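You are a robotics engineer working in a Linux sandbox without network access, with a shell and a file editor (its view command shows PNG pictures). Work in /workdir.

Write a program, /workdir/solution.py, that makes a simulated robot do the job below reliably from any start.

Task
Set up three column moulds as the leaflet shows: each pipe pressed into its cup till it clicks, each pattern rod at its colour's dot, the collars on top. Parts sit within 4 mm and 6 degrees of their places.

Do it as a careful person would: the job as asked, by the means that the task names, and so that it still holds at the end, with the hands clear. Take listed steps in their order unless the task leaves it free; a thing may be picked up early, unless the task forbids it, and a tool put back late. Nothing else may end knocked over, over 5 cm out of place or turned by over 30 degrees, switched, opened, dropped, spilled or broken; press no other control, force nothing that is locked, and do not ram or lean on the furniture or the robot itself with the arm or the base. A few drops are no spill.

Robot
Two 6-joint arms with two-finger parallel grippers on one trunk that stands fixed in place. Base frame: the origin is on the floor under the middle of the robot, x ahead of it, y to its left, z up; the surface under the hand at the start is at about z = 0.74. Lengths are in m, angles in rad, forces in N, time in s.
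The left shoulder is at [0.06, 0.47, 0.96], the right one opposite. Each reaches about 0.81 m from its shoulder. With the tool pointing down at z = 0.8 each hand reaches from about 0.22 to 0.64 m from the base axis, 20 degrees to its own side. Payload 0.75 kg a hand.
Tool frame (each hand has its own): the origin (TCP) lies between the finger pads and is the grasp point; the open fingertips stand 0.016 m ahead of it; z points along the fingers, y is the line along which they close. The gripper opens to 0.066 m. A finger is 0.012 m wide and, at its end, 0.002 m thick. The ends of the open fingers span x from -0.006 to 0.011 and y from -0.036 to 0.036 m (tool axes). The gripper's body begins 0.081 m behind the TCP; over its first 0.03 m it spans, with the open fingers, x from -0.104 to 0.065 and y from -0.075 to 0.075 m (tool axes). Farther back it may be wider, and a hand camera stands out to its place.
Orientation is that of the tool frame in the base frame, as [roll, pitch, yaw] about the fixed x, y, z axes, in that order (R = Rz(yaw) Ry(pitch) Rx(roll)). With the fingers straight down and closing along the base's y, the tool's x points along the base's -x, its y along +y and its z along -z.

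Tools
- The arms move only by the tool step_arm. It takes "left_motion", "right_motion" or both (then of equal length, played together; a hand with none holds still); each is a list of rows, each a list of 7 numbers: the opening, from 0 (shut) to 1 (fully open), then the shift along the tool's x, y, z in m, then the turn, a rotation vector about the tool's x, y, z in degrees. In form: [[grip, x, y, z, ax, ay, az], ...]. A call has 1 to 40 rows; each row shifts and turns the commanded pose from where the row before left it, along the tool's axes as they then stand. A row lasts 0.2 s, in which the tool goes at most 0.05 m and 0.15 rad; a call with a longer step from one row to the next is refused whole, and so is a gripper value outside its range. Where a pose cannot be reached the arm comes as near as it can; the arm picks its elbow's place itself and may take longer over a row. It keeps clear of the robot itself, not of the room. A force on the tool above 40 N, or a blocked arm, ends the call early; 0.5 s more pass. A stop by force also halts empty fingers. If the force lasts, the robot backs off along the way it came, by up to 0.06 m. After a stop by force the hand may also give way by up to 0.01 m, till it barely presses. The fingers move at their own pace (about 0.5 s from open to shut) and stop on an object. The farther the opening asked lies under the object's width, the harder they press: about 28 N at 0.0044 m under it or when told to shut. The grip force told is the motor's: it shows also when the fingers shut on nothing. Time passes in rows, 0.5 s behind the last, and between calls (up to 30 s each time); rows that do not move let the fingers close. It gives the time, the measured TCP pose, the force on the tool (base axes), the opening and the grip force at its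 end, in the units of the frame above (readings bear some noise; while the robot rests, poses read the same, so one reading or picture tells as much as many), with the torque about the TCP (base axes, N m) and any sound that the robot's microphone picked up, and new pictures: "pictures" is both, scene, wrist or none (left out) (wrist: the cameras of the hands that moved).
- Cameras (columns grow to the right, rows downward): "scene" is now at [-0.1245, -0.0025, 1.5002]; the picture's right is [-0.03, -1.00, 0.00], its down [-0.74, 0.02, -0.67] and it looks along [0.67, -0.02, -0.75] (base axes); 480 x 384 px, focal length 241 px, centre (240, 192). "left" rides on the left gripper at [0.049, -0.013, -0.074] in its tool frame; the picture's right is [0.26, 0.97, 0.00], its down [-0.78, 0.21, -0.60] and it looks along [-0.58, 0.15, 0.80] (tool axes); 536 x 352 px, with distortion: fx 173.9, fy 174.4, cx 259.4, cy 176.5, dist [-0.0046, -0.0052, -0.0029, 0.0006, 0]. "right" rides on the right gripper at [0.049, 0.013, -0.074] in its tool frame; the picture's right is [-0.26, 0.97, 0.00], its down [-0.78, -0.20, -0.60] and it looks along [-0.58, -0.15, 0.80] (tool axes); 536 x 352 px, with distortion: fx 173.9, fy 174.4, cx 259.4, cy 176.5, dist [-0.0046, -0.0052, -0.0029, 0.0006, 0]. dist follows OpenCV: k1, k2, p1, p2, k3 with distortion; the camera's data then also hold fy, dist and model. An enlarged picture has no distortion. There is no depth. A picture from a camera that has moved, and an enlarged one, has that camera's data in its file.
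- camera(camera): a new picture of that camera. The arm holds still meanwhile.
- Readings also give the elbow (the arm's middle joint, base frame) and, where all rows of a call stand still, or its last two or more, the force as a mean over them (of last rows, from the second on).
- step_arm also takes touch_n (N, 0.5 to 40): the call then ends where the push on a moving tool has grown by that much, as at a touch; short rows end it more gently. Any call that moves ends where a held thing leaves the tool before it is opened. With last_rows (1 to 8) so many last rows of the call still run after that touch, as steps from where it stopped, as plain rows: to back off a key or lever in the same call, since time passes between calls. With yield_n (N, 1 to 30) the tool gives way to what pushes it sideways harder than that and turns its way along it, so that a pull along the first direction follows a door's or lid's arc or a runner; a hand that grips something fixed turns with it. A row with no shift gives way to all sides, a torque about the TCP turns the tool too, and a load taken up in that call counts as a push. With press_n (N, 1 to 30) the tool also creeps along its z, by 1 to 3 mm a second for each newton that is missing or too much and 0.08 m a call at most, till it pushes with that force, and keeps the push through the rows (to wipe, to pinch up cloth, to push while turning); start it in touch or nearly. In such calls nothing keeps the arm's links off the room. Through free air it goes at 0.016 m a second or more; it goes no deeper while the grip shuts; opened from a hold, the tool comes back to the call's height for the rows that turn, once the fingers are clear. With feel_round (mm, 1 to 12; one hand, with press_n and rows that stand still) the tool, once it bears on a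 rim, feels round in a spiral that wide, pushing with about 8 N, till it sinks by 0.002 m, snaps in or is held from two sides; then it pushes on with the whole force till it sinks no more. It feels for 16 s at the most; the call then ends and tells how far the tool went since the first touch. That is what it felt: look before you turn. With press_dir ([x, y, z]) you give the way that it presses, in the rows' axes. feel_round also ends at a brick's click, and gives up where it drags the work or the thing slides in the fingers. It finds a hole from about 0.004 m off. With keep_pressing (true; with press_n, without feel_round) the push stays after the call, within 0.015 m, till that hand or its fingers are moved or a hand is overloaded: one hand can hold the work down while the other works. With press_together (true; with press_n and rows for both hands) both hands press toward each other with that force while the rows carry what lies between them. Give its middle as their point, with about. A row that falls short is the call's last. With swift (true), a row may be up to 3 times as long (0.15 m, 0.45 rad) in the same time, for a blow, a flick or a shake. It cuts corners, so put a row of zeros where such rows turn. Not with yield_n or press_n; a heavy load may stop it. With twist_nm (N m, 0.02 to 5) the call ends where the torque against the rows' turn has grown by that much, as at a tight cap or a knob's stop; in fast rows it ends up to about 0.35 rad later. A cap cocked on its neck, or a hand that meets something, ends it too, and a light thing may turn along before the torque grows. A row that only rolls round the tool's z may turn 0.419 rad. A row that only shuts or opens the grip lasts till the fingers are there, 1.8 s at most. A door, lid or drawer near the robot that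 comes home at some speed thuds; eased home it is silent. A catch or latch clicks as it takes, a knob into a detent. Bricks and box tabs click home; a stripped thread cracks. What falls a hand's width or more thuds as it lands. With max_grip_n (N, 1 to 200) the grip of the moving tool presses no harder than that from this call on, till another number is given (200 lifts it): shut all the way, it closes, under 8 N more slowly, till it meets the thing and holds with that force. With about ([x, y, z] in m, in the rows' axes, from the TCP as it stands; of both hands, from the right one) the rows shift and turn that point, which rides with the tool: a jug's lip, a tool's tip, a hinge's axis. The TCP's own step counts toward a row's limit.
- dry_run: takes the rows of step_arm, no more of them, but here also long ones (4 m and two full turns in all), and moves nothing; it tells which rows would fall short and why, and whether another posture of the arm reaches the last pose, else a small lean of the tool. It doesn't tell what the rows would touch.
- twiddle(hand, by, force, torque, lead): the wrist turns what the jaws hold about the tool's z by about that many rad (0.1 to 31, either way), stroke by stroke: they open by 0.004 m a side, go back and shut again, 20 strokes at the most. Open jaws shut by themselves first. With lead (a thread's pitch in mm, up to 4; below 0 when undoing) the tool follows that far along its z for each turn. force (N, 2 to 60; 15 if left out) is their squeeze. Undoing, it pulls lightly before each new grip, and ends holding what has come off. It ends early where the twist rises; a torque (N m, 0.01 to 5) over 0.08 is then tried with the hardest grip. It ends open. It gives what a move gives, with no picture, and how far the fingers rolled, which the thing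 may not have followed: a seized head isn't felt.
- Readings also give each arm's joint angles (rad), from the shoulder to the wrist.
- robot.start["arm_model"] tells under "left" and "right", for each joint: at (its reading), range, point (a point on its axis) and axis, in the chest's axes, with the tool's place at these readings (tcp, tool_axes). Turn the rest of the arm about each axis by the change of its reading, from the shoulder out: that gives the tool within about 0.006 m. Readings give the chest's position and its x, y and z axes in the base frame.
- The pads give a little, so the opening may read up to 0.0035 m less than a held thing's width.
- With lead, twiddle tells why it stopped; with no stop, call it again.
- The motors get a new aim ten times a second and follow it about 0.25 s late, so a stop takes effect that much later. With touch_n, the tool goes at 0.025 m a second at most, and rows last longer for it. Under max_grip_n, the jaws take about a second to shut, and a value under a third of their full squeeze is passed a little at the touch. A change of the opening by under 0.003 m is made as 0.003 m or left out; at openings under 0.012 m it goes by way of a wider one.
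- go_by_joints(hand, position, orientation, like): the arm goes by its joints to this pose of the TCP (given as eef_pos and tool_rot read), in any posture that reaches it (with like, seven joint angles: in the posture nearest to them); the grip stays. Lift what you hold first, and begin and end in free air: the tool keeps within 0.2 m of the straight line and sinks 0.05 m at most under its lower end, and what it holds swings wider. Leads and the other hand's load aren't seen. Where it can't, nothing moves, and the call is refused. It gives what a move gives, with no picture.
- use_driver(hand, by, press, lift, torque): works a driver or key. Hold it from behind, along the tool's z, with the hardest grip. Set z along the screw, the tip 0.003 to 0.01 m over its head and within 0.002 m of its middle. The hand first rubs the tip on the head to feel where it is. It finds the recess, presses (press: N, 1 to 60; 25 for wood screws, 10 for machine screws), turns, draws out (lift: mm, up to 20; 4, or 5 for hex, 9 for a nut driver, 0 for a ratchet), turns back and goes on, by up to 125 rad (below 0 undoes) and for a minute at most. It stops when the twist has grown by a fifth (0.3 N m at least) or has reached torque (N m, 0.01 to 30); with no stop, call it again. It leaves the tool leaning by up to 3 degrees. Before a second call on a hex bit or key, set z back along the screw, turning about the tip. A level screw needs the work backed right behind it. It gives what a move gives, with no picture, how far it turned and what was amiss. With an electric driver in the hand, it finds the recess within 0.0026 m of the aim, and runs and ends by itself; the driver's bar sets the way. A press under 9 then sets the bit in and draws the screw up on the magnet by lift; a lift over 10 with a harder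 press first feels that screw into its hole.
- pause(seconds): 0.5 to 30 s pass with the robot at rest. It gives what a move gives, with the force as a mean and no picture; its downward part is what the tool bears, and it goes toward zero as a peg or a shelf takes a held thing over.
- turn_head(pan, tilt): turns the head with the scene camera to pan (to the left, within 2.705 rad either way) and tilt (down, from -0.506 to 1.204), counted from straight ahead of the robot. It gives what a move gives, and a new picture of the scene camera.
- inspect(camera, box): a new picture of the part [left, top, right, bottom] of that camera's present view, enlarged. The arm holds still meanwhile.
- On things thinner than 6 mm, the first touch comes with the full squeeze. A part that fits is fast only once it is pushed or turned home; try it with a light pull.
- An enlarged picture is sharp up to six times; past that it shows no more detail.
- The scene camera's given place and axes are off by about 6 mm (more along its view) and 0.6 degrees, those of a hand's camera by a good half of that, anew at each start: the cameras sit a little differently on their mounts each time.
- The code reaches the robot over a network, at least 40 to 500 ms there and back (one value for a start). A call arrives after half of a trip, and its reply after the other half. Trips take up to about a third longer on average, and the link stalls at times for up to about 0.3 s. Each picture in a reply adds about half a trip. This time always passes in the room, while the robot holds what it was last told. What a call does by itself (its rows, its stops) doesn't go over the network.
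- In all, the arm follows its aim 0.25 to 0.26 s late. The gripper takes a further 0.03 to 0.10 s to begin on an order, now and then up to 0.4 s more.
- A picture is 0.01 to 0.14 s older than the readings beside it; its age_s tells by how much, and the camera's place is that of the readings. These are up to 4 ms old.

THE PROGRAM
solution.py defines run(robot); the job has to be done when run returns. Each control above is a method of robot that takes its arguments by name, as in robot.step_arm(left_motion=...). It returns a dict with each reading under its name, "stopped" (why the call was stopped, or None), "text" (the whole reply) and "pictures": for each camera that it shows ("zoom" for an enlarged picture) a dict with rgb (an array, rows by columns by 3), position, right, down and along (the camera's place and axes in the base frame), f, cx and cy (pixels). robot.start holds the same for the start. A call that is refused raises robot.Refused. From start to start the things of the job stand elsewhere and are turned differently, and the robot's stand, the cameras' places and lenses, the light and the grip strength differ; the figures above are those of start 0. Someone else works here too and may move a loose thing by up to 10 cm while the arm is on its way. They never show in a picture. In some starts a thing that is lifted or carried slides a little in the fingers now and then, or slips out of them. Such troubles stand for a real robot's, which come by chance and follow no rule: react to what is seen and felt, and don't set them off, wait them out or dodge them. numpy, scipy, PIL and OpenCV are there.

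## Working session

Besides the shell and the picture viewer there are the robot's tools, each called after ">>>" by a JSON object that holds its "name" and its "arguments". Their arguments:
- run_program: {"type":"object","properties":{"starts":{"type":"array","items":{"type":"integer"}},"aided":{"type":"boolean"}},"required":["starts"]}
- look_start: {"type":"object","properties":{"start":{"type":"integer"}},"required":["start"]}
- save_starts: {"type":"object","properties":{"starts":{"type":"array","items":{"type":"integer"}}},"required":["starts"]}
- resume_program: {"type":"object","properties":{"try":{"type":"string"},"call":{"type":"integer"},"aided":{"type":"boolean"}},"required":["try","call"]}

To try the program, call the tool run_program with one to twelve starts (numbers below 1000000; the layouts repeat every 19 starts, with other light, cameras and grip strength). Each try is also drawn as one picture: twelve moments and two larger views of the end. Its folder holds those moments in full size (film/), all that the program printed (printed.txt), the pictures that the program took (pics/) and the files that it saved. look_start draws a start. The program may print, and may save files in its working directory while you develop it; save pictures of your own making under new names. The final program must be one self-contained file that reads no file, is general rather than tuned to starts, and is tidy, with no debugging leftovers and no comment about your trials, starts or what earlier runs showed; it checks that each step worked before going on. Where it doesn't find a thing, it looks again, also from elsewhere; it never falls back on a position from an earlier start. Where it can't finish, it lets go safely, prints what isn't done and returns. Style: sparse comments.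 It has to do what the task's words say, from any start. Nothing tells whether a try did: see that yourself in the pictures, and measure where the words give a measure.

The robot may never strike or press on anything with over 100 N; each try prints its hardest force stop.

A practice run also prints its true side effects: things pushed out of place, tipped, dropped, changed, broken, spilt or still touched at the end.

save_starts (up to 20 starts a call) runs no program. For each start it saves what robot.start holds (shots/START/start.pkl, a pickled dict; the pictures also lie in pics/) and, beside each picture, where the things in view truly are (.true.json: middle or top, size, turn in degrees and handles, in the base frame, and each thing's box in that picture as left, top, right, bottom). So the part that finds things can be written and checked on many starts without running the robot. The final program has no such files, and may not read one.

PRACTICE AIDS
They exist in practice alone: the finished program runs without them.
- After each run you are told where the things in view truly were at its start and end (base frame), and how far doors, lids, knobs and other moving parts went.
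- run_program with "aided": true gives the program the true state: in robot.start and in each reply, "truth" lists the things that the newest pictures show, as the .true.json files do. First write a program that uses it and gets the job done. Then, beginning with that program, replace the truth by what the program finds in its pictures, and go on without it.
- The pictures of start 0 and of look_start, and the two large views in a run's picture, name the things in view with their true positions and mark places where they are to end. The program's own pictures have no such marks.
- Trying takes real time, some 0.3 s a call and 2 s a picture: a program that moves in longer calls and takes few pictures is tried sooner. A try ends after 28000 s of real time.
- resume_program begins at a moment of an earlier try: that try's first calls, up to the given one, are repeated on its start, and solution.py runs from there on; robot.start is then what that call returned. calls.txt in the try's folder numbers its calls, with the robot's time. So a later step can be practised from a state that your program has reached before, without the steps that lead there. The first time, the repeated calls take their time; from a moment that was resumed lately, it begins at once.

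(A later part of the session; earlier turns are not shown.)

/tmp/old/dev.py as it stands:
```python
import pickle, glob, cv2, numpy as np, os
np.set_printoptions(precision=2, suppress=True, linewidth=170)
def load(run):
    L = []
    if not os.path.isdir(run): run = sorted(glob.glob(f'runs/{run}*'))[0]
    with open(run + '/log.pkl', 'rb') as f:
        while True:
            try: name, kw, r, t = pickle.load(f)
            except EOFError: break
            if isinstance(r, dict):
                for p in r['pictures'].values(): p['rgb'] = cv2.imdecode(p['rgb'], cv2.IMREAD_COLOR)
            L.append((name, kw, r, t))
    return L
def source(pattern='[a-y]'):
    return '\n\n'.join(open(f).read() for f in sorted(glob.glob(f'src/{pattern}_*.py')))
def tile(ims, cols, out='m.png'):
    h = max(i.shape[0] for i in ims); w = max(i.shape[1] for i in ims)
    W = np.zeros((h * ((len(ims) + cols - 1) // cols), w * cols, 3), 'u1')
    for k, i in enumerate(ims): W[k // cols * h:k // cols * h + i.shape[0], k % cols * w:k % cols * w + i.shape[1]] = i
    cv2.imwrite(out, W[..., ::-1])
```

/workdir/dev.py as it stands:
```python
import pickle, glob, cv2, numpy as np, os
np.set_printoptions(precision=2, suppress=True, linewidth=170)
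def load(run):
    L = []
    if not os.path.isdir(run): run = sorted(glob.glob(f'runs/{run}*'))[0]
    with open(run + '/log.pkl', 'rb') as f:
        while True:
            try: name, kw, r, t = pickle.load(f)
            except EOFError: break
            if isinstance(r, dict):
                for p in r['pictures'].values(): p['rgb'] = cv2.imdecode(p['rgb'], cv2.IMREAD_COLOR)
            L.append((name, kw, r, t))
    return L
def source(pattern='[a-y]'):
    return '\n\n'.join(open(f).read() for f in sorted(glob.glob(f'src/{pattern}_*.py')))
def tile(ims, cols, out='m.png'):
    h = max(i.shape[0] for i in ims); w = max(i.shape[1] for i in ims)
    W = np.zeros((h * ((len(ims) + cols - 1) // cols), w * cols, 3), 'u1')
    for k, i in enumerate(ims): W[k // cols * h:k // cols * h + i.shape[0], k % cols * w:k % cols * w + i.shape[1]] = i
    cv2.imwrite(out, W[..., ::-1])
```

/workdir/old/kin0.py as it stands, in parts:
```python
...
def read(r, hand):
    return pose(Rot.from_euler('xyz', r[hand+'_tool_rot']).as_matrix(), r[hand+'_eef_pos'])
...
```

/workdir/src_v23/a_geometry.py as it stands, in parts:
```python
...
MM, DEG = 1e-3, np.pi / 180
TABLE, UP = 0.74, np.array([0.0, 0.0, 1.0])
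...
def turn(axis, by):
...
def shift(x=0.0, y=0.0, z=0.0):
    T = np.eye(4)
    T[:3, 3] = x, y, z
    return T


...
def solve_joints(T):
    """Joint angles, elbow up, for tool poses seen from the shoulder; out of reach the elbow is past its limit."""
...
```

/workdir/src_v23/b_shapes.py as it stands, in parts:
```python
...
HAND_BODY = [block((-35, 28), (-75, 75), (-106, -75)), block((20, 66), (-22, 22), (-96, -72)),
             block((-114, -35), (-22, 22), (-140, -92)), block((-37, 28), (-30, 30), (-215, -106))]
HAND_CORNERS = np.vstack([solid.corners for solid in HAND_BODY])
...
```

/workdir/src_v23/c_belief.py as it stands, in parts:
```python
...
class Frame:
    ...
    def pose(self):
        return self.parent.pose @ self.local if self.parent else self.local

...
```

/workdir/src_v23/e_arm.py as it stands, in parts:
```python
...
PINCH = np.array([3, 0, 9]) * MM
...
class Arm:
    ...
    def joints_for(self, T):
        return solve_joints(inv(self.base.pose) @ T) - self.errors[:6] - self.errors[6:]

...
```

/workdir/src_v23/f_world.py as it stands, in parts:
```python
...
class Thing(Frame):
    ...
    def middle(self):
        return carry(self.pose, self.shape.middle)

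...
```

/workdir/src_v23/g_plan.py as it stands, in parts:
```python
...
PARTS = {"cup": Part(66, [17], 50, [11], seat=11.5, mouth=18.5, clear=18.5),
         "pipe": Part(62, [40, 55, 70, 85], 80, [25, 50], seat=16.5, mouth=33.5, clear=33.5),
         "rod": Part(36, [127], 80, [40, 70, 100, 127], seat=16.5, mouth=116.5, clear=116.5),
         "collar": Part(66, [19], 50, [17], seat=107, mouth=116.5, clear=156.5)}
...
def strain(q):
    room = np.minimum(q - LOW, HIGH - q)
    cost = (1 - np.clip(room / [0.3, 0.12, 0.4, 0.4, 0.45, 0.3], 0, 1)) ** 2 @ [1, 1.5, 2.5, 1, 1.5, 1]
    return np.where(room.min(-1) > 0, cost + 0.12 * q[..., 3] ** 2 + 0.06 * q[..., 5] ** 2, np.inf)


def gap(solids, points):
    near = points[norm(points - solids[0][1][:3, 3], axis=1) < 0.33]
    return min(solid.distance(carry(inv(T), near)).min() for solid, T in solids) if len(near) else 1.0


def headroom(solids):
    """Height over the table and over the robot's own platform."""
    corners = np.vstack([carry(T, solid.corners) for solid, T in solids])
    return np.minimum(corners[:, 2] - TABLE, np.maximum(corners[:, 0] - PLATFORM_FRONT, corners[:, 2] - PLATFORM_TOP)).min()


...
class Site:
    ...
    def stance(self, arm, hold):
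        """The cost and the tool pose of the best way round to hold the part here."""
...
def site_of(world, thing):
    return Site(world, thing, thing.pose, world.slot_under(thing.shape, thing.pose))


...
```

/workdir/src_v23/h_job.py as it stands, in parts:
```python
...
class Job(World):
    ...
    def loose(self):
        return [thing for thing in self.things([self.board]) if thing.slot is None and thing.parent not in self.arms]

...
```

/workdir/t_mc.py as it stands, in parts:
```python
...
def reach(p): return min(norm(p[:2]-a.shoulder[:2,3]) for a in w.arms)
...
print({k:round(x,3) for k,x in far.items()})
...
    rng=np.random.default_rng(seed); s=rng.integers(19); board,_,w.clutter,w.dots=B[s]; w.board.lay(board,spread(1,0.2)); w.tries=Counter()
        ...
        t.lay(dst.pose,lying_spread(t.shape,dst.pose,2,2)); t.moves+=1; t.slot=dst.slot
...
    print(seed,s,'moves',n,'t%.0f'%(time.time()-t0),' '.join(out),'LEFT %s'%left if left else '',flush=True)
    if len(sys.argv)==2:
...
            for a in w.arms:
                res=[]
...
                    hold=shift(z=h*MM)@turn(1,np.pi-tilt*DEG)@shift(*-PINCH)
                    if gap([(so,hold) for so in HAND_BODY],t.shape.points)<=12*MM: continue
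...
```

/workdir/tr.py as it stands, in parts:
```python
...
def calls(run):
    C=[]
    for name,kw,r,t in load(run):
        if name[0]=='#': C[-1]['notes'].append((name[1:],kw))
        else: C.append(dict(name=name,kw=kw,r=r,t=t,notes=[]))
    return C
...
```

```bash
cd /workdir && export OMP_NUM_THREADS=1 && python3 - <<'E'
s=open('t_mc.py').read()
s=s.replace("for seed in range(int(sys.argv[1]),int(sys.argv[2])):","for seed in (range(int(sys.argv[1]),int(sys.argv[2])) if len(sys.argv)==3 else eval(sys.argv[1])):")
s=s.replace("left=[(t.shape.name,t.middle.round(3),round(reach(t.middle),3),round(t.pose[2,2],1)) for t in w.loose()]","left=['%s %s r%.3f'%(t.shape.name,t.middle.round(3),reach(t.middle)) for t in w.loose() if reach(t.middle)>0.68 or len(w.loose())==1]")
s+='''    if len(sys.argv)==2:
        for t in w.loose():
            if reach(t.middle)<0.68: continue
            site=site_of(w,t); print('   axis',t.pose[:3,2].round(2))
            for a in w.arms:
                res=[]
                for h,tilt in PARTS[t.shape.name].holds+PARTS[t.shape.name].spare_holds:
                    hold=shift(z=h*MM)@turn(1,np.pi-tilt*DEG)@shift(*-PINCH)
                    if gap([(so,hold) for so in HAND_BODY],t.shape.points)<=12*MM: continue
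                    tools=site.poses@hold; ok=(np.abs(tools[:,2,1])<0.6)&((tools[:,2,:3]@HAND_CORNERS.T).min(1)+tools[:,2,3]>TABLE)
                    res.append((float(site.stance(a,hold)[0]),strain(a.joints_for(tools[ok])).min() if ok.any() else np.inf,h,tilt))
                print('   ',a.name,'reachable',[(r[2],r[3]) for r in res if r[1]<np.inf][:8],'feasible',[(round(r[0],1),r[2],r[3]) for r in sorted(res)[:5] if r[0]<np.inf])
'''
open('t_mc.py','w').write(s)
E
(python3 t_mc.py "[15,47,51,63,81,5]" > mc1.txt 2>&1 &) ; python3 t_mc.py "[28,189,193]" > mc2.txt 2>&1; sleep 5; cat mc1.txt mc2.txt | grep -v float64 | cut -c1-230
```

```text
15 17 moves 15 t5  LEFT ['collar [ 0.76 -0.26  0.75] r0.734']
   axis [0. 0. 1.]
    left reachable [] feasible []
    right reachable [] feasible []
47 1 moves 15 t7  LEFT ['collar [ 0.78 -0.31  0.75] r0.738']
   axis [0. 0. 1.]
    left reachable [] feasible []
    right reachable [] feasible []
51 7 moves 14 t9  LEFT ['collar [ 0.8  -0.47  0.75] r0.735']
   axis [-0. -0.  1.]
    left reachable [] feasible []
    right reachable [] feasible []
63 8 moves 13 t5  LEFT ['collar [ 0.79 -0.38  0.75] r0.736']
   axis [ 0. -0.  1.]
    left reachable [] feasible []
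    right reachable [] feasible []
81 1 moves 15 t9  LEFT ['collar [ 0.77 -0.3   0.75] r0.735']
   axis [0. 0. 1.]
    left reachable [] feasible []
    right reachable [] feasible []
5 12 moves 10 t50 cup[ 0.63 -0.05]:3.8 LEFT ['pipe [0.69 0.08 0.77] r0.744']
   axis [-0.13 -0.99 -0.  ]
    left reachable [] feasible []
    right reachable [] feasible []
28 12 moves 12 t54  LEFT ['pipe [0.68 0.07 0.77] r0.741']
   axis [0.07 1.   0.  ]
    left reachable [] feasible []
    right reachable [] feasible []
189 7 moves 11 t48  LEFT ['pipe [0.7  0.13 0.77] r0.726']
   axis [-0.56 -0.83 -0.  ]
    left reachable [] feasible []
    right reachable [] feasible []
193 12 moves 10 t37  LEFT ['pipe [0.68 0.08 0.77] r0.732']
   axis [0.48 0.88 0.  ]
    left reachable [] feasible []
    right reachable [] feasible []
```

```bash
cd /workdir && export OMP_NUM_THREADS=1; python3 - <<'E'
from tr import *
C=calls('024_start52'); m=C[0]['r']['arm_model']['right']
J=m['joints'] if isinstance(m,dict) and 'joints' in m else m
for j in J: print({k:j[k] for k in ('at','range')} if isinstance(j,dict) else j)
import glob
Q=[];A=[]
for run in glob.glob('runs/024*')[:12]:
    for name,kw,r,t in (x for x in __import__('dev').load(run) if x[0]=='#follow'): Q.append(kw['q']); A.append(kw['aim'])
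Q=np.array(Q);A=np.array(A); print('q',Q.min(0),Q.max(0)); print('aim',A.min(0),A.max(0))
E
```

```text
at
range
point
axis
slides
tcp
tool_axes
q [-1.34 -0.41  0.55 -1.23  0.4  -2.72] [1.2  1.18 2.42 1.11 1.78 2.81]
aim [-1.34 -0.42  0.51 -1.24  0.4  -2.72] [1.21 1.16 2.42 1.12 1.79 2.82]
```

```bash
cd /workdir && python3 - <<'E'
import pickle
f=open('runs/024_start52/log.pkl','rb'); name,kw,r,t=pickle.load(f); m=r['arm_model']['right']
print(m['at']); print(m['range'])
E
```

```text
[0.51784, 0.16912, 0.0, 1.58441, -0.0007, 1.41075, 0.51487]
[[-3.05433, 3.05433], [-1.81514, 1.22173], [0.0, 0.0], [0.03491, 3.10669], [-3.05433, 3.05433], [-1.8326, 2.19911], [-3.05433, 3.05433]]
```

```bash
cd /workdir && export OMP_NUM_THREADS=1 && python3 - <<'E'
from dev import *
exec(source('[a-g]'))
for h1,l4,l2 in ((1.19,0.25,0.375),(1.21,0.25,0.375),(1.21,0.15,0.375),(1.21,0.05,0.375)):
    out=[]
    for tilt in (40,50,55,60,65,70):
        best=0
        for r in np.arange(0.66,0.8,0.002):
            for sgn in (0,np.pi):
                T=shift(r,0,TABLE+0.019-0.96)@turn(2,sgn)@turn(1,np.pi-tilt*DEG)@shift(*-PINCH)
                q=np.array([solve_joints(shift(z=dz)@T) for dz in (0,0.04)])
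                if (q[:,1]<h1).all() and (q[:,4]>l4).all() and (q[:,2]>l2).all() and np.abs(q[:,[3,5]]).max()<1: best=r; room=headroom([(s,shift(0.06,0,0.96)@T) for s in HAND_BODY]); qq=q[0]
        out.append('%d°:%.3f'%(tilt,best)+(' (room %.0f q %s)'%(room/MM,qq[[1,2,4]].round(2)) if best else ''))
    print(h1,l4,' '.join(out))
E
```

```text
1.19 0.25 40°:0.716 (room 41 q [1.18 0.72 0.54]) 50°:0.732 (room 23 q [1.18 0.81 0.28]) 55°:0.000 60°:0.000 65°:0.000 70°:0.000
1.21 0.25 40°:0.720 (room 41 q [1.21 0.67 0.57]) 50°:0.736 (room 23 q [1.2  0.77 0.3 ]) 55°:0.000 60°:0.000 65°:0.000 70°:0.000
1.21 0.15 40°:0.720 (room 41 q [1.21 0.67 0.57]) 50°:0.736 (room 23 q [1.2  0.77 0.3 ]) 55°:0.742 (room 14 q [1.21 0.81 0.17]) 60°:0.000 65°:0.000 70°:0.000
1.21 0.05 40°:0.720 (room 41 q [1.21 0.67 0.57]) 50°:0.736 (room 23 q [1.2  0.77 0.3 ]) 55°:0.742 (room 14 q [1.21 0.81 0.17]) 60°:0.000 65°:0.000 70°:0.000
```

```bash
cd /workdir && ls src && wc -l src/*.py && cat src/h_job.py
```

```text
a_geometry.py
b_shapes.py
c_belief.py
d_vision.py
e_arm.py
f_world.py
g_plan.py
h_job.py
z_dev.py
  156 src/a_geometry.py
  175 src/b_shapes.py
   62 src/c_belief.py
  201 src/d_vision.py
  144 src/e_arm.py
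  262 src/f_world.py
  237 src/g_plan.py
  452 src/h_job.py
   75 src/z_dev.py
 1764 total
# ---------------------------------------------------------------- the job

LOOK_OUTS = [(0.27, 0.1, 12), (0.5, 0.2, 0), (0.27, 0.42, 12), (0.52, 0.45, 0)]


def station(arm, x, y, z):
    """A tool pose that points down, headed away from the shoulder."""
    return shift(x, y, z) @ turn(2, np.arctan2(y - arm.shoulder[1, 3], x - arm.shoulder[0, 3])) @ turn(1, np.pi)


def aligned(tool, local, foot, axis=UP):
    """The tool pose near `tool` in which a held part has its foot on a point and lies along an axis."""
    held = (tool @ local)[:3, 2]
    tool = twist(np.r_[0, 0, 0, unit(cross(held, axis)) * angle(held, axis)]) @ tool
    return shift(*foot - (tool @ local)[:3, 3]) @ tool


def over(arm, thing, tool, margin):
    """The tool pose from which the open fingers slide round a thing to `tool`."""
    up = unit(UP - tool[:3, 1] * tool[2, 1])
    tips = carry(tool, np.array([(-0.002, 0, 0.016), (0.008, 0, 0.016)]))
    return shift(*up * ((cloud([thing]) @ up).max() - (tips @ up).min() + margin)) @ tool


def slips(local):
    """Covariances of a part that slides and swings between the pads, from hardly to far."""
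    pinch = inv(local) @ shift(*PINCH)
    return [spread(np.array([1, 0.1, 1]) * slide, np.array([0.1, 1, 0.1]) * swing, pinch)
            for slide, swing in ((0.1, 0.25), (1.5, 3), (5, 12))]


def shoves(thing):
    """Covariances of a part that was nudged, from hardly to far; a propped one may also lean otherwise."""
    if abs(carry(thing.pose - settled(thing.shape, thing.pose), thing.shape.middle)[2]) > 1 * MM:
        return [spread(slide, swing, shift(*thing.shape.middle)) for slide, swing in ((0.1, 0.1), (2, 4), (5, 12))]
    return [lying_spread(thing.shape, thing.pose, slide, swing) for slide, swing in ((0.1, 0.1), (3, 3), (8, 8))]


class Job(World):
    def __init__(self, robot):
        super().__init__(robot)
        picture = robot.turn_head(pan=-0.1, tilt=0.86)["pictures"]["scene"]
        self.head.local, self.scene = camera_pose(picture), View(picture, self.eye)
        self.checked, self.tries = False, Counter()

    # ---- looking

    def enlarged(self, left, top, zoom):
        size = self.scene.size / zoom
        corner = np.clip([left, top], 0, self.scene.size - size)
        return self.robot.inspect(camera="scene", box=np.r_[corner, corner + size].astype(int).tolist())["pictures"]["zoom"]

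    def overview(self):
        uv = self.scene.project(np.array(list(product(*WORKSPACE, (TABLE, TABLE + 0.14)))))
        low, high, tile = np.maximum(uv.min(0), 0), np.minimum(uv.max(0), self.scene.size), self.scene.size / 3
        starts = [np.linspace(a, b - size, int(np.ceil((b - a) / (size - 3)))) for a, b, size in zip(low, high, tile)]
        return View(stitch([self.enlarged(left, top, 3) for left, top in product(*starts)]), self.eye)

    def close_up(self, point):
        return View(self.enlarged(*self.scene.project(point[None])[0] - self.scene.size / 12, 6), self.eye)

    def hand_view(self, arm):
        view = View(self.robot.camera(camera=arm.name)["pictures"][arm.name], arm.camera)
        if not arm.held:
            self.check_mount(view, arm)
        return view

    def scan(self, view, focus=None):
        """Corrects all estimates by a picture, the clearest evidence first. Returns whether the thing in focus was seen."""
        pipes = [thing.pose[:3, 3] for thing in self.things() if thing.shape is PIPE]
        fits = {thing: self.fit_to(view, thing) for thing in self.things()
                if thing.shape is not CUP or all(norm(foot - thing.pose[:3, 3]) > 0.023 for foot in pipes)}
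        seen = {}
        for thing in sorted(fits, key=lambda thing: -fits[thing].share * fits[thing].quality ** 2):
            if fits[thing].share < 0.1 and thing is not focus:
                continue
            if thing.parent in self.arms:
                seen[thing] = self.follow_shift(view, thing, slips(thing.local))
            elif thing is focus and thing.slot is None:
                seen[thing] = self.follow_shift(view, thing, shoves(thing))
            else:
                seen[thing] = self.track(view, thing)
            thing.doubts = 0 if seen[thing] else thing.doubts + (seen[thing] is False)
        return seen.get(focus)

    def look(self, arm, focus=None):
        return self.scan(self.hand_view(arm), focus)

    def watch(self, arm, thing):
        """Measures a part against what is round it, from the hand and from the head."""
        return {self.look(arm, thing), self.scan(self.close_up(thing.pose[:3, 3]), thing)}

    def loose(self):
        return [thing for thing in self.things([self.board]) if thing.slot is None and thing.parent not in self.arms]

    def survey(self):
        view = self.overview()
        self.scan(view)
        for thing in self.loose():
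            if thing.doubts:
                thing.lose()
        self.search(view)
        for slot in range(3):
            top = next(filter(None, [self.seated(slot, name) for name in reversed(PARTS)]), None)
            if top and top.doubts and not self.missing() and self.scan(self.close_up(top.middle), top) is False:
                top.lose()
                self.search(view)

    def hunt(self):
        """Looks for what is missing: from the head with the arms out of the way, then from the hands."""
        for arm in self.arms:
            self.park(arm)
        self.survey()
        for arm, (x, y, lean) in product(self.arms[::-1], LOOK_OUTS):
            if self.missing() and not arm.held:
                arm.grip = 1
                self.travel(arm, station(arm, x, y * arm.side, 1.0) @ turn(1, lean * DEG))
                view = self.hand_view(arm)
                self.scan(view)
                self.search(view)
        for thing in self.missing():
            thing.hunted = True

    # ---- moving

    def park(self, arm):
        goal = station(arm, 0.27, 0.6 * arm.side, 1.05)
        if norm(goal[:3, 3] - arm.pose[:3, 3]) > 0.06:
            arm.follow(Flight(self, arm).to(goal))

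    def travel(self, arm, goal):
        self.park(self.arms[arm is self.arms[0]])
        arm.follow(Flight(self, arm).to(goal))

    def check_side(self, arm, thing):
        if thing.shape in (CUP, COLLAR) and self.is_other_way_up(self.hand_view(arm), thing):
            thing.turn_over()
            raise Setback(f"a {thing.shape.name} is the other way up")

    def sight(self, arm, thing):
        seen = self.look(arm, thing)
        if seen is None or not seen and self.ghosts_at(thing.middle):
            seen = self.scan(self.close_up(thing.middle), thing) or thing.doubts == 0
        if not seen:
            self.ghosts.append(thing.middle)
            thing.lose()
            self.search(self.hand_view(arm), share=0.7)
            raise Setback(f"a {thing.shape.name} is not where it was")

    def reach(self, arm, thing, goal):
        """Brings the open hand to the pose goal(), till the pictures agree."""
        for _ in range(3):
            arm.glide(goal())
            self.sight(arm, thing)
            miss = untwist(inv(arm.pose @ shift(*PINCH)) @ goal() @ shift(*PINCH))
            if (np.abs(miss) < np.r_[2.5 * MM, 1.7 * MM, 2.5 * MM, [2 * DEG] * 3]).all():
                return

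    def pick(self, arm, thing, site, hold):
        part, tool = PARTS[thing.shape.name], site.stance(arm, hold)[1]
        width = thing.shape.width(carry(hold, PINCH)[2])
        sunk = max(0, 2.5 * MM - headroom(finger_solids(tool, part.gape)[:2]))
        hold = inv(thing.pose) @ tool @ shift(z=-sunk / max(-tool[2, 2], 0.5))
        arm.grip = part.gape / FULL_OPENING
        self.travel(arm, over(arm, thing, thing.pose @ hold, 0.035))
        thing.doubts += 1
        self.sight(arm, thing)
        if norm(carry(thing.pose - site.pose, thing.shape.middle)) > 0.015 or angle(thing.pose[:3, 2], site.pose[:3, 2]) > 9 * DEG:
            raise Setback(f"a {thing.shape.name} lies otherwise than it seemed")
        self.reach(arm, thing, lambda: over(arm, thing, thing.pose @ hold, 0.008))
        self.check_side(arm, thing)
        self.reach(arm, thing, lambda: thing.pose @ hold)
        arm.set_grip(0)
        if not max(width - 5 * MM, 1 * MM) < arm.opening < width + 2.5 * MM:
            arm.set_grip(part.gape)
            self.ghosts.append(thing.middle)
            thing.lose()
            raise Setback(f"the fingers missed a {thing.shape.name}")
        local = inv(arm.pose) @ thing.pose
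        if thing.shape is PIPE and local[2, 2] > 0:
            local = local @ PIPE.end_over_end
        pinch = shift(*PINCH)
        local = pinch @ twist(np.r_[0, 0, 0, cross(local[:3, 2], unit(local[:3, 2] * [1, 0, 1]))]) @ inv(pinch) @ local
        local[1, 3] = 0
        thing.put(arm, local, spread((1.5, 0.5, 1.5), (0.6, 2.5, 0.6), inv(local) @ pinch))
        arm.held, arm.held_at, thing.moves = thing, arm.opening, thing.moves + 1

    def lift(self, arm, rise):
        arm.glide(shift(z=rise) @ arm.pose)
        if self.look(arm, arm.held):
            self.check_side(arm, arm.held)

    def stance(self, arm, site):
        tool = site.stance(arm, inv(arm.held.local))[1]
        if tool is None:
            raise Setback(f"a {arm.held.shape.name} is badly held")
        return tool

    def bring(self, arm, tool):
        self.travel(arm, shift(z=0.022) @ tool)
        self.watch(arm, arm.held)

    def line_up(self, arm, foot, tolerance, axis=UP):
        """Brings the held part to the point foot(), till the pictures agree."""
        thing = arm.held
        for _ in range(4):
            arm.glide(aligned(arm.pose, thing.local, foot(), axis))
            self.watch(arm, thing)
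            if norm((foot() - thing.pose[:3, 3]) * [1, 1, 0.5]) < tolerance and angle(thing.pose[:3, 2], axis) < 2 * DEG:
                return

    def release(self, arm, parent, local, cov):
        thing, arm.held = arm.held, None
        thing.put(parent, local, cov)
        arm.set_grip(PARTS[thing.shape.name].gape)
        self.look(arm, thing)
        arm.glide(over(arm, thing, arm.pose, 0.03))

    def set_down(self, arm, site):
        thing, tool = arm.held, self.stance(arm, site)
        axis, foot = (tool @ thing.local)[:3, 2:].T
        self.bring(arm, tool)
        if any(other.doubts for other in self.loose()):
            self.survey()
        if not self.has_room(thing.shape, site.pose, -0.01, [thing]):
            raise Setback("the place is taken")
        self.line_up(arm, lambda: foot + 0.006 * UP, 5 * MM, axis)
        arm.glide(aligned(arm.pose, thing.local, np.r_[thing.pose[:2, 3], foot[2] - 2 * MM], axis), free=False)
        self.look(arm)
        pose = settled(thing.shape, thing.pose)
        self.release(arm, None, pose, lying_spread(thing.shape, pose, 1.5, 1))

    def put_aside(self, arm):
        thing, slot = arm.held, self.slot_under(arm.held.shape, arm.held.pose)
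        self.lift(arm, 0.01 if slot is None else max(PARTS[thing.shape.name].clear - self.height(thing), 0) + 0.01)
        hold = inv(thing.local)
        for poses in thing.shape.rests:
            sites = free_sites(self, thing, poses[::3], 10)
            site = min(sites, key=lambda site: site.stance(arm, hold)[0] + 3 * norm(site.pose[:3, 3] - thing.middle), default=None)
            if site and site.stance(arm, hold)[1] is not None:
                return self.set_down(arm, site)
        self.let_go(arm)

    def let_go(self, arm):
        """Lowers the held part onto whatever lies below it."""
        thing, flight = arm.held, Flight(self, arm)
        way = (shift(z=-depth) @ arm.pose for depth in np.arange(0, 0.5, 0.004))
        with suppress(Setback):
            arm.glide(next(tool for tool in way if flight.room(arm.joints_for(tool)) < 0.008), free=False)
        self.release(arm, None, thing.pose, spread(3, 3))
        thing.lose()

    def roll(self, thing, arm, tool, way):
        """Rolls a lying part a little way with the shut fingertips."""
        offset, arm.grip, thing.moves = tool[:3, 3] - thing.middle, 0, thing.moves + 1

        def at(out, up):
            return shift(*thing.middle + offset - tool[:3, 3] + out * way + up * UP) @ tool

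        self.travel(arm, at(0, 0.035))
        self.sight(arm, thing)
        self.reach(arm, thing, lambda: at(0, 0.008))
        try:
            arm.glide(at(0, -4 * MM), at(0.045, -4 * MM), stride=0.003, free=False)
        finally:
            thing.lose()
            arm.glide(shift(z=0.04) @ arm.pose)

    # ---- the moulds

    def axis_point(self, slot, height, names=("pipe", "cup")):
        """The point at a height on the axis of what already stands in a slot."""
        point = carry(self.board.pose, np.r_[SLOTS[slot], height])
        socket = next(filter(None, [self.seated(slot, name) for name in names]), None)
        if socket:
            point[:2] = carry(socket.pose, (height - PARTS[socket.shape.name].seat) * UP)[:2]
        return point

    def height(self, thing):
        return carry(inv(self.board.pose), thing.pose[:3, 3])[2]

    def unsettle(self, slot):
        """What stands in a slot has play in it, and leans with what touches it."""
        socket = self.seated(slot, "pipe") or self.seated(slot, "cup")
        if socket:
            socket.loosen(spread((0.4, 0.4, 0), (0.6, 0.6, 0)))

    def lower(self, arm, slot, level, stride):
        """Lets the held part down on a slot's axis. Returns how far it sank."""
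        before = self.height(arm.held)
        arm.glide(*[aligned(arm.pose, arm.held.local, self.axis_point(slot, z)) for z in (before - 1 * MM, level)],
                  stride=stride, free=False)
        self.unsettle(slot)
        self.watch(arm, arm.held)
        return before - self.height(arm.held)

    def insert(self, arm, slot):
        """Lowers the held part into a slot, and lines it up anew wherever it sticks."""
        thing, part = arm.held, PARTS[arm.held.shape.name]
        for again in range(6):
            if again or self.height(thing) > part.inside:
                self.line_up(arm, lambda: self.axis_point(slot, part.mouth + 7 * MM), 2.5 * MM)
                self.lower(arm, slot, max(part.seat - 2 * MM, part.mouth - 9 * MM), 0.004)
            while part.seat + 3 * MM < self.height(thing) < part.inside:
                if self.lower(arm, slot, max(part.seat - 1 * MM, self.height(thing) - 0.04), 0.008) < 1.5 * MM:
                    break
            if self.height(thing) < min(part.seat + 0.01, part.inside):
                return
        if thing.shape is PIPE:
            self.seated(slot, "cup").slot = None
        raise Setback(f"a {thing.shape.name} did not go in")

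    def fit(self, arm, source, target):
        thing, part, slot = arm.held, PARTS[arm.held.shape.name], target.slot
        if source.slot != slot or self.height(thing) > part.inside:
            self.lift(arm, source.rise)
            self.bring(arm, aligned(self.stance(arm, target), thing.local, self.axis_point(slot, part.clear)))
            if part.clear > part.mouth:
                self.line_up(arm, lambda: self.axis_point(slot, part.clear + 6 * MM, ["rod"]), 3 * MM)
        self.insert(arm, slot)
        for force in (12, 16, 20, 24, 28) if thing.shape is PIPE else ():
            if not thing.clicked:
                with suppress(Setback):
                    arm.press(force)
        foot = carry(inv(self.board.pose), self.axis_point(slot, part.seat))
        self.unsettle(slot)
        thing.slot, thing.fittings = slot, thing.fittings + 1
        self.release(arm, self.board, shift(*foot), spread((0.8, 0.8, 0.7), 0.7))
        if self.watch(arm, thing) - {None} == {False}:
            thing.lose()
            raise Setback(f"a {thing.shape.name} does not sit in its place")
        if thing.shape is CUP:
            self.check_side(arm, thing)
        if thing.shape is PIPE and not thing.clicked and thing.fittings < 3:
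            thing.slot = None
            raise Setback("a pipe did not click")

    def open_steps(self, name):
        """The slots that are ready for a kind of part, the farthest first, each with the parts that suit it."""
        def distance(slot):
            return min(norm(self.axis_point(slot, 0, ()) - arm.shoulder[:3, 3]) for arm in self.arms)

        earlier = list(PARTS)[:list(PARTS).index(name)]
        for slot in sorted(range(3), key=distance, reverse=True):
            if not self.seated(slot, name) and all(self.seated(slot, before) for before in earlier):
                yield slot, [thing for thing in self.loose() if thing.shape.name == name
                             and (name != "rod" or thing.shape.tint == self.dots[slot])]

    def carry_out(self, thing, arm, hold, source, target):
        self.pick(arm, thing, source, hold)
        if target.slot is None:
            self.lift(arm, source.rise)
            self.set_down(arm, target)
        else:
            self.fit(arm, source, target)

    def plan_step(self, slot, things):
        """A move toward filling a slot; whatever has fallen on the slot comes first."""
        seat = self.axis_point(slot, 0, ())[:2]
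        strays = [thing for thing in self.loose() if norm(cloud([thing])[:, :2] - seat, axis=1).min() < 0.034]
        for choice in [strays] if strays else ([thing for thing in things if thing.moves], things):
            move = plan_move(self, [thing for thing in choice if thing in things], slot)
            move = move or next(filter(None, (plan_aside(self, thing) for thing in strays)), None)
            if move:
                return partial(self.carry_out, *move)

    def plan_room(self, slot, things):
        """For a part that can't be taken: a roll into the open, or a move of its neighbour."""
        near = cKDTree(np.vstack([cloud(things), self.axis_point(slot, 0, ())])[:, :2])
        for thing in self.loose():
            if near.query(cloud([thing])[:, :2])[0].min() < 0.045:
                plan, action = (plan_roll, self.roll) if thing in things else (plan_aside, self.carry_out)
                move = plan(self, thing)
                if move:
                    return partial(action, *move)

    def next_action(self):
        for name in PARTS if self.board.known else ():
            for plan, (slot, things) in product((self.plan_step, self.plan_room), self.open_steps(name)):
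                action = things and self.tries[name, slot] < 14 and plan(slot, things)
                if action:
                    self.tries[name, slot] += 1
                    return action

    def advance(self):
        """Makes one move, or a last check of the table. Returns False once nothing is left to do."""
        for arm in self.arms:
            if arm.held:
                self.put_aside(arm)
        if not all(thing.hunted for thing in self.missing()):
            self.hunt()
        elif any(thing.doubts > 1 for thing in self.loose()):
            self.survey()
            return True
        action = self.next_action()
        if not action and self.checked:
            return False
        self.checked = not action
        (action or self.hunt)()
        return True

    def recover(self):
        for arm in self.arms:
            if arm.held:
                with suppress(Setback):
                    arm.set_grip(0)
            if arm.has_lost():
                thing, arm.held = arm.held, None
                thing.lose()

    def start(self):
        for arm in self.arms:
            arm.take_over()
        self.hunt()
        if not self.board.known:
            return
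        for arm in self.arms:
            self.park(arm)
        self.map_clutter(self.overview())
        for arm in self.arms:
            self.travel(arm, station(arm, 0.33, arm.side * max(arm.side * self.board.middle[1] + 0.15, 0.02), 1.0))
            self.look(arm)

    def finish(self):
        for arm, step in product(self.arms, (self.put_aside, self.let_go, self.park)):
            if arm.held or step == self.park:
                with suppress(Setback):
                    step(arm)
        for name, slot in product(PARTS, range(3)):
            thing = self.seated(slot, name)
            if not thing:
                print(f"not done: the {name} of mould {slot + 1} from the left is not in place")
            elif thing.shape is PIPE and not thing.clicked:
                print(f"not done: the pipe of mould {slot + 1} from the left has not clicked")

    def work(self):
        with suppress(Setback):
            self.start()
        setbacks = 0
        for _ in range(120):
            try:
                if setbacks > 30 or not self.advance():
                    break
            except Exception as why:
                print("setback:", why)
                setbacks += 1
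                self.recover()
        self.finish()


def run(robot):
    Job(robot).work()
```

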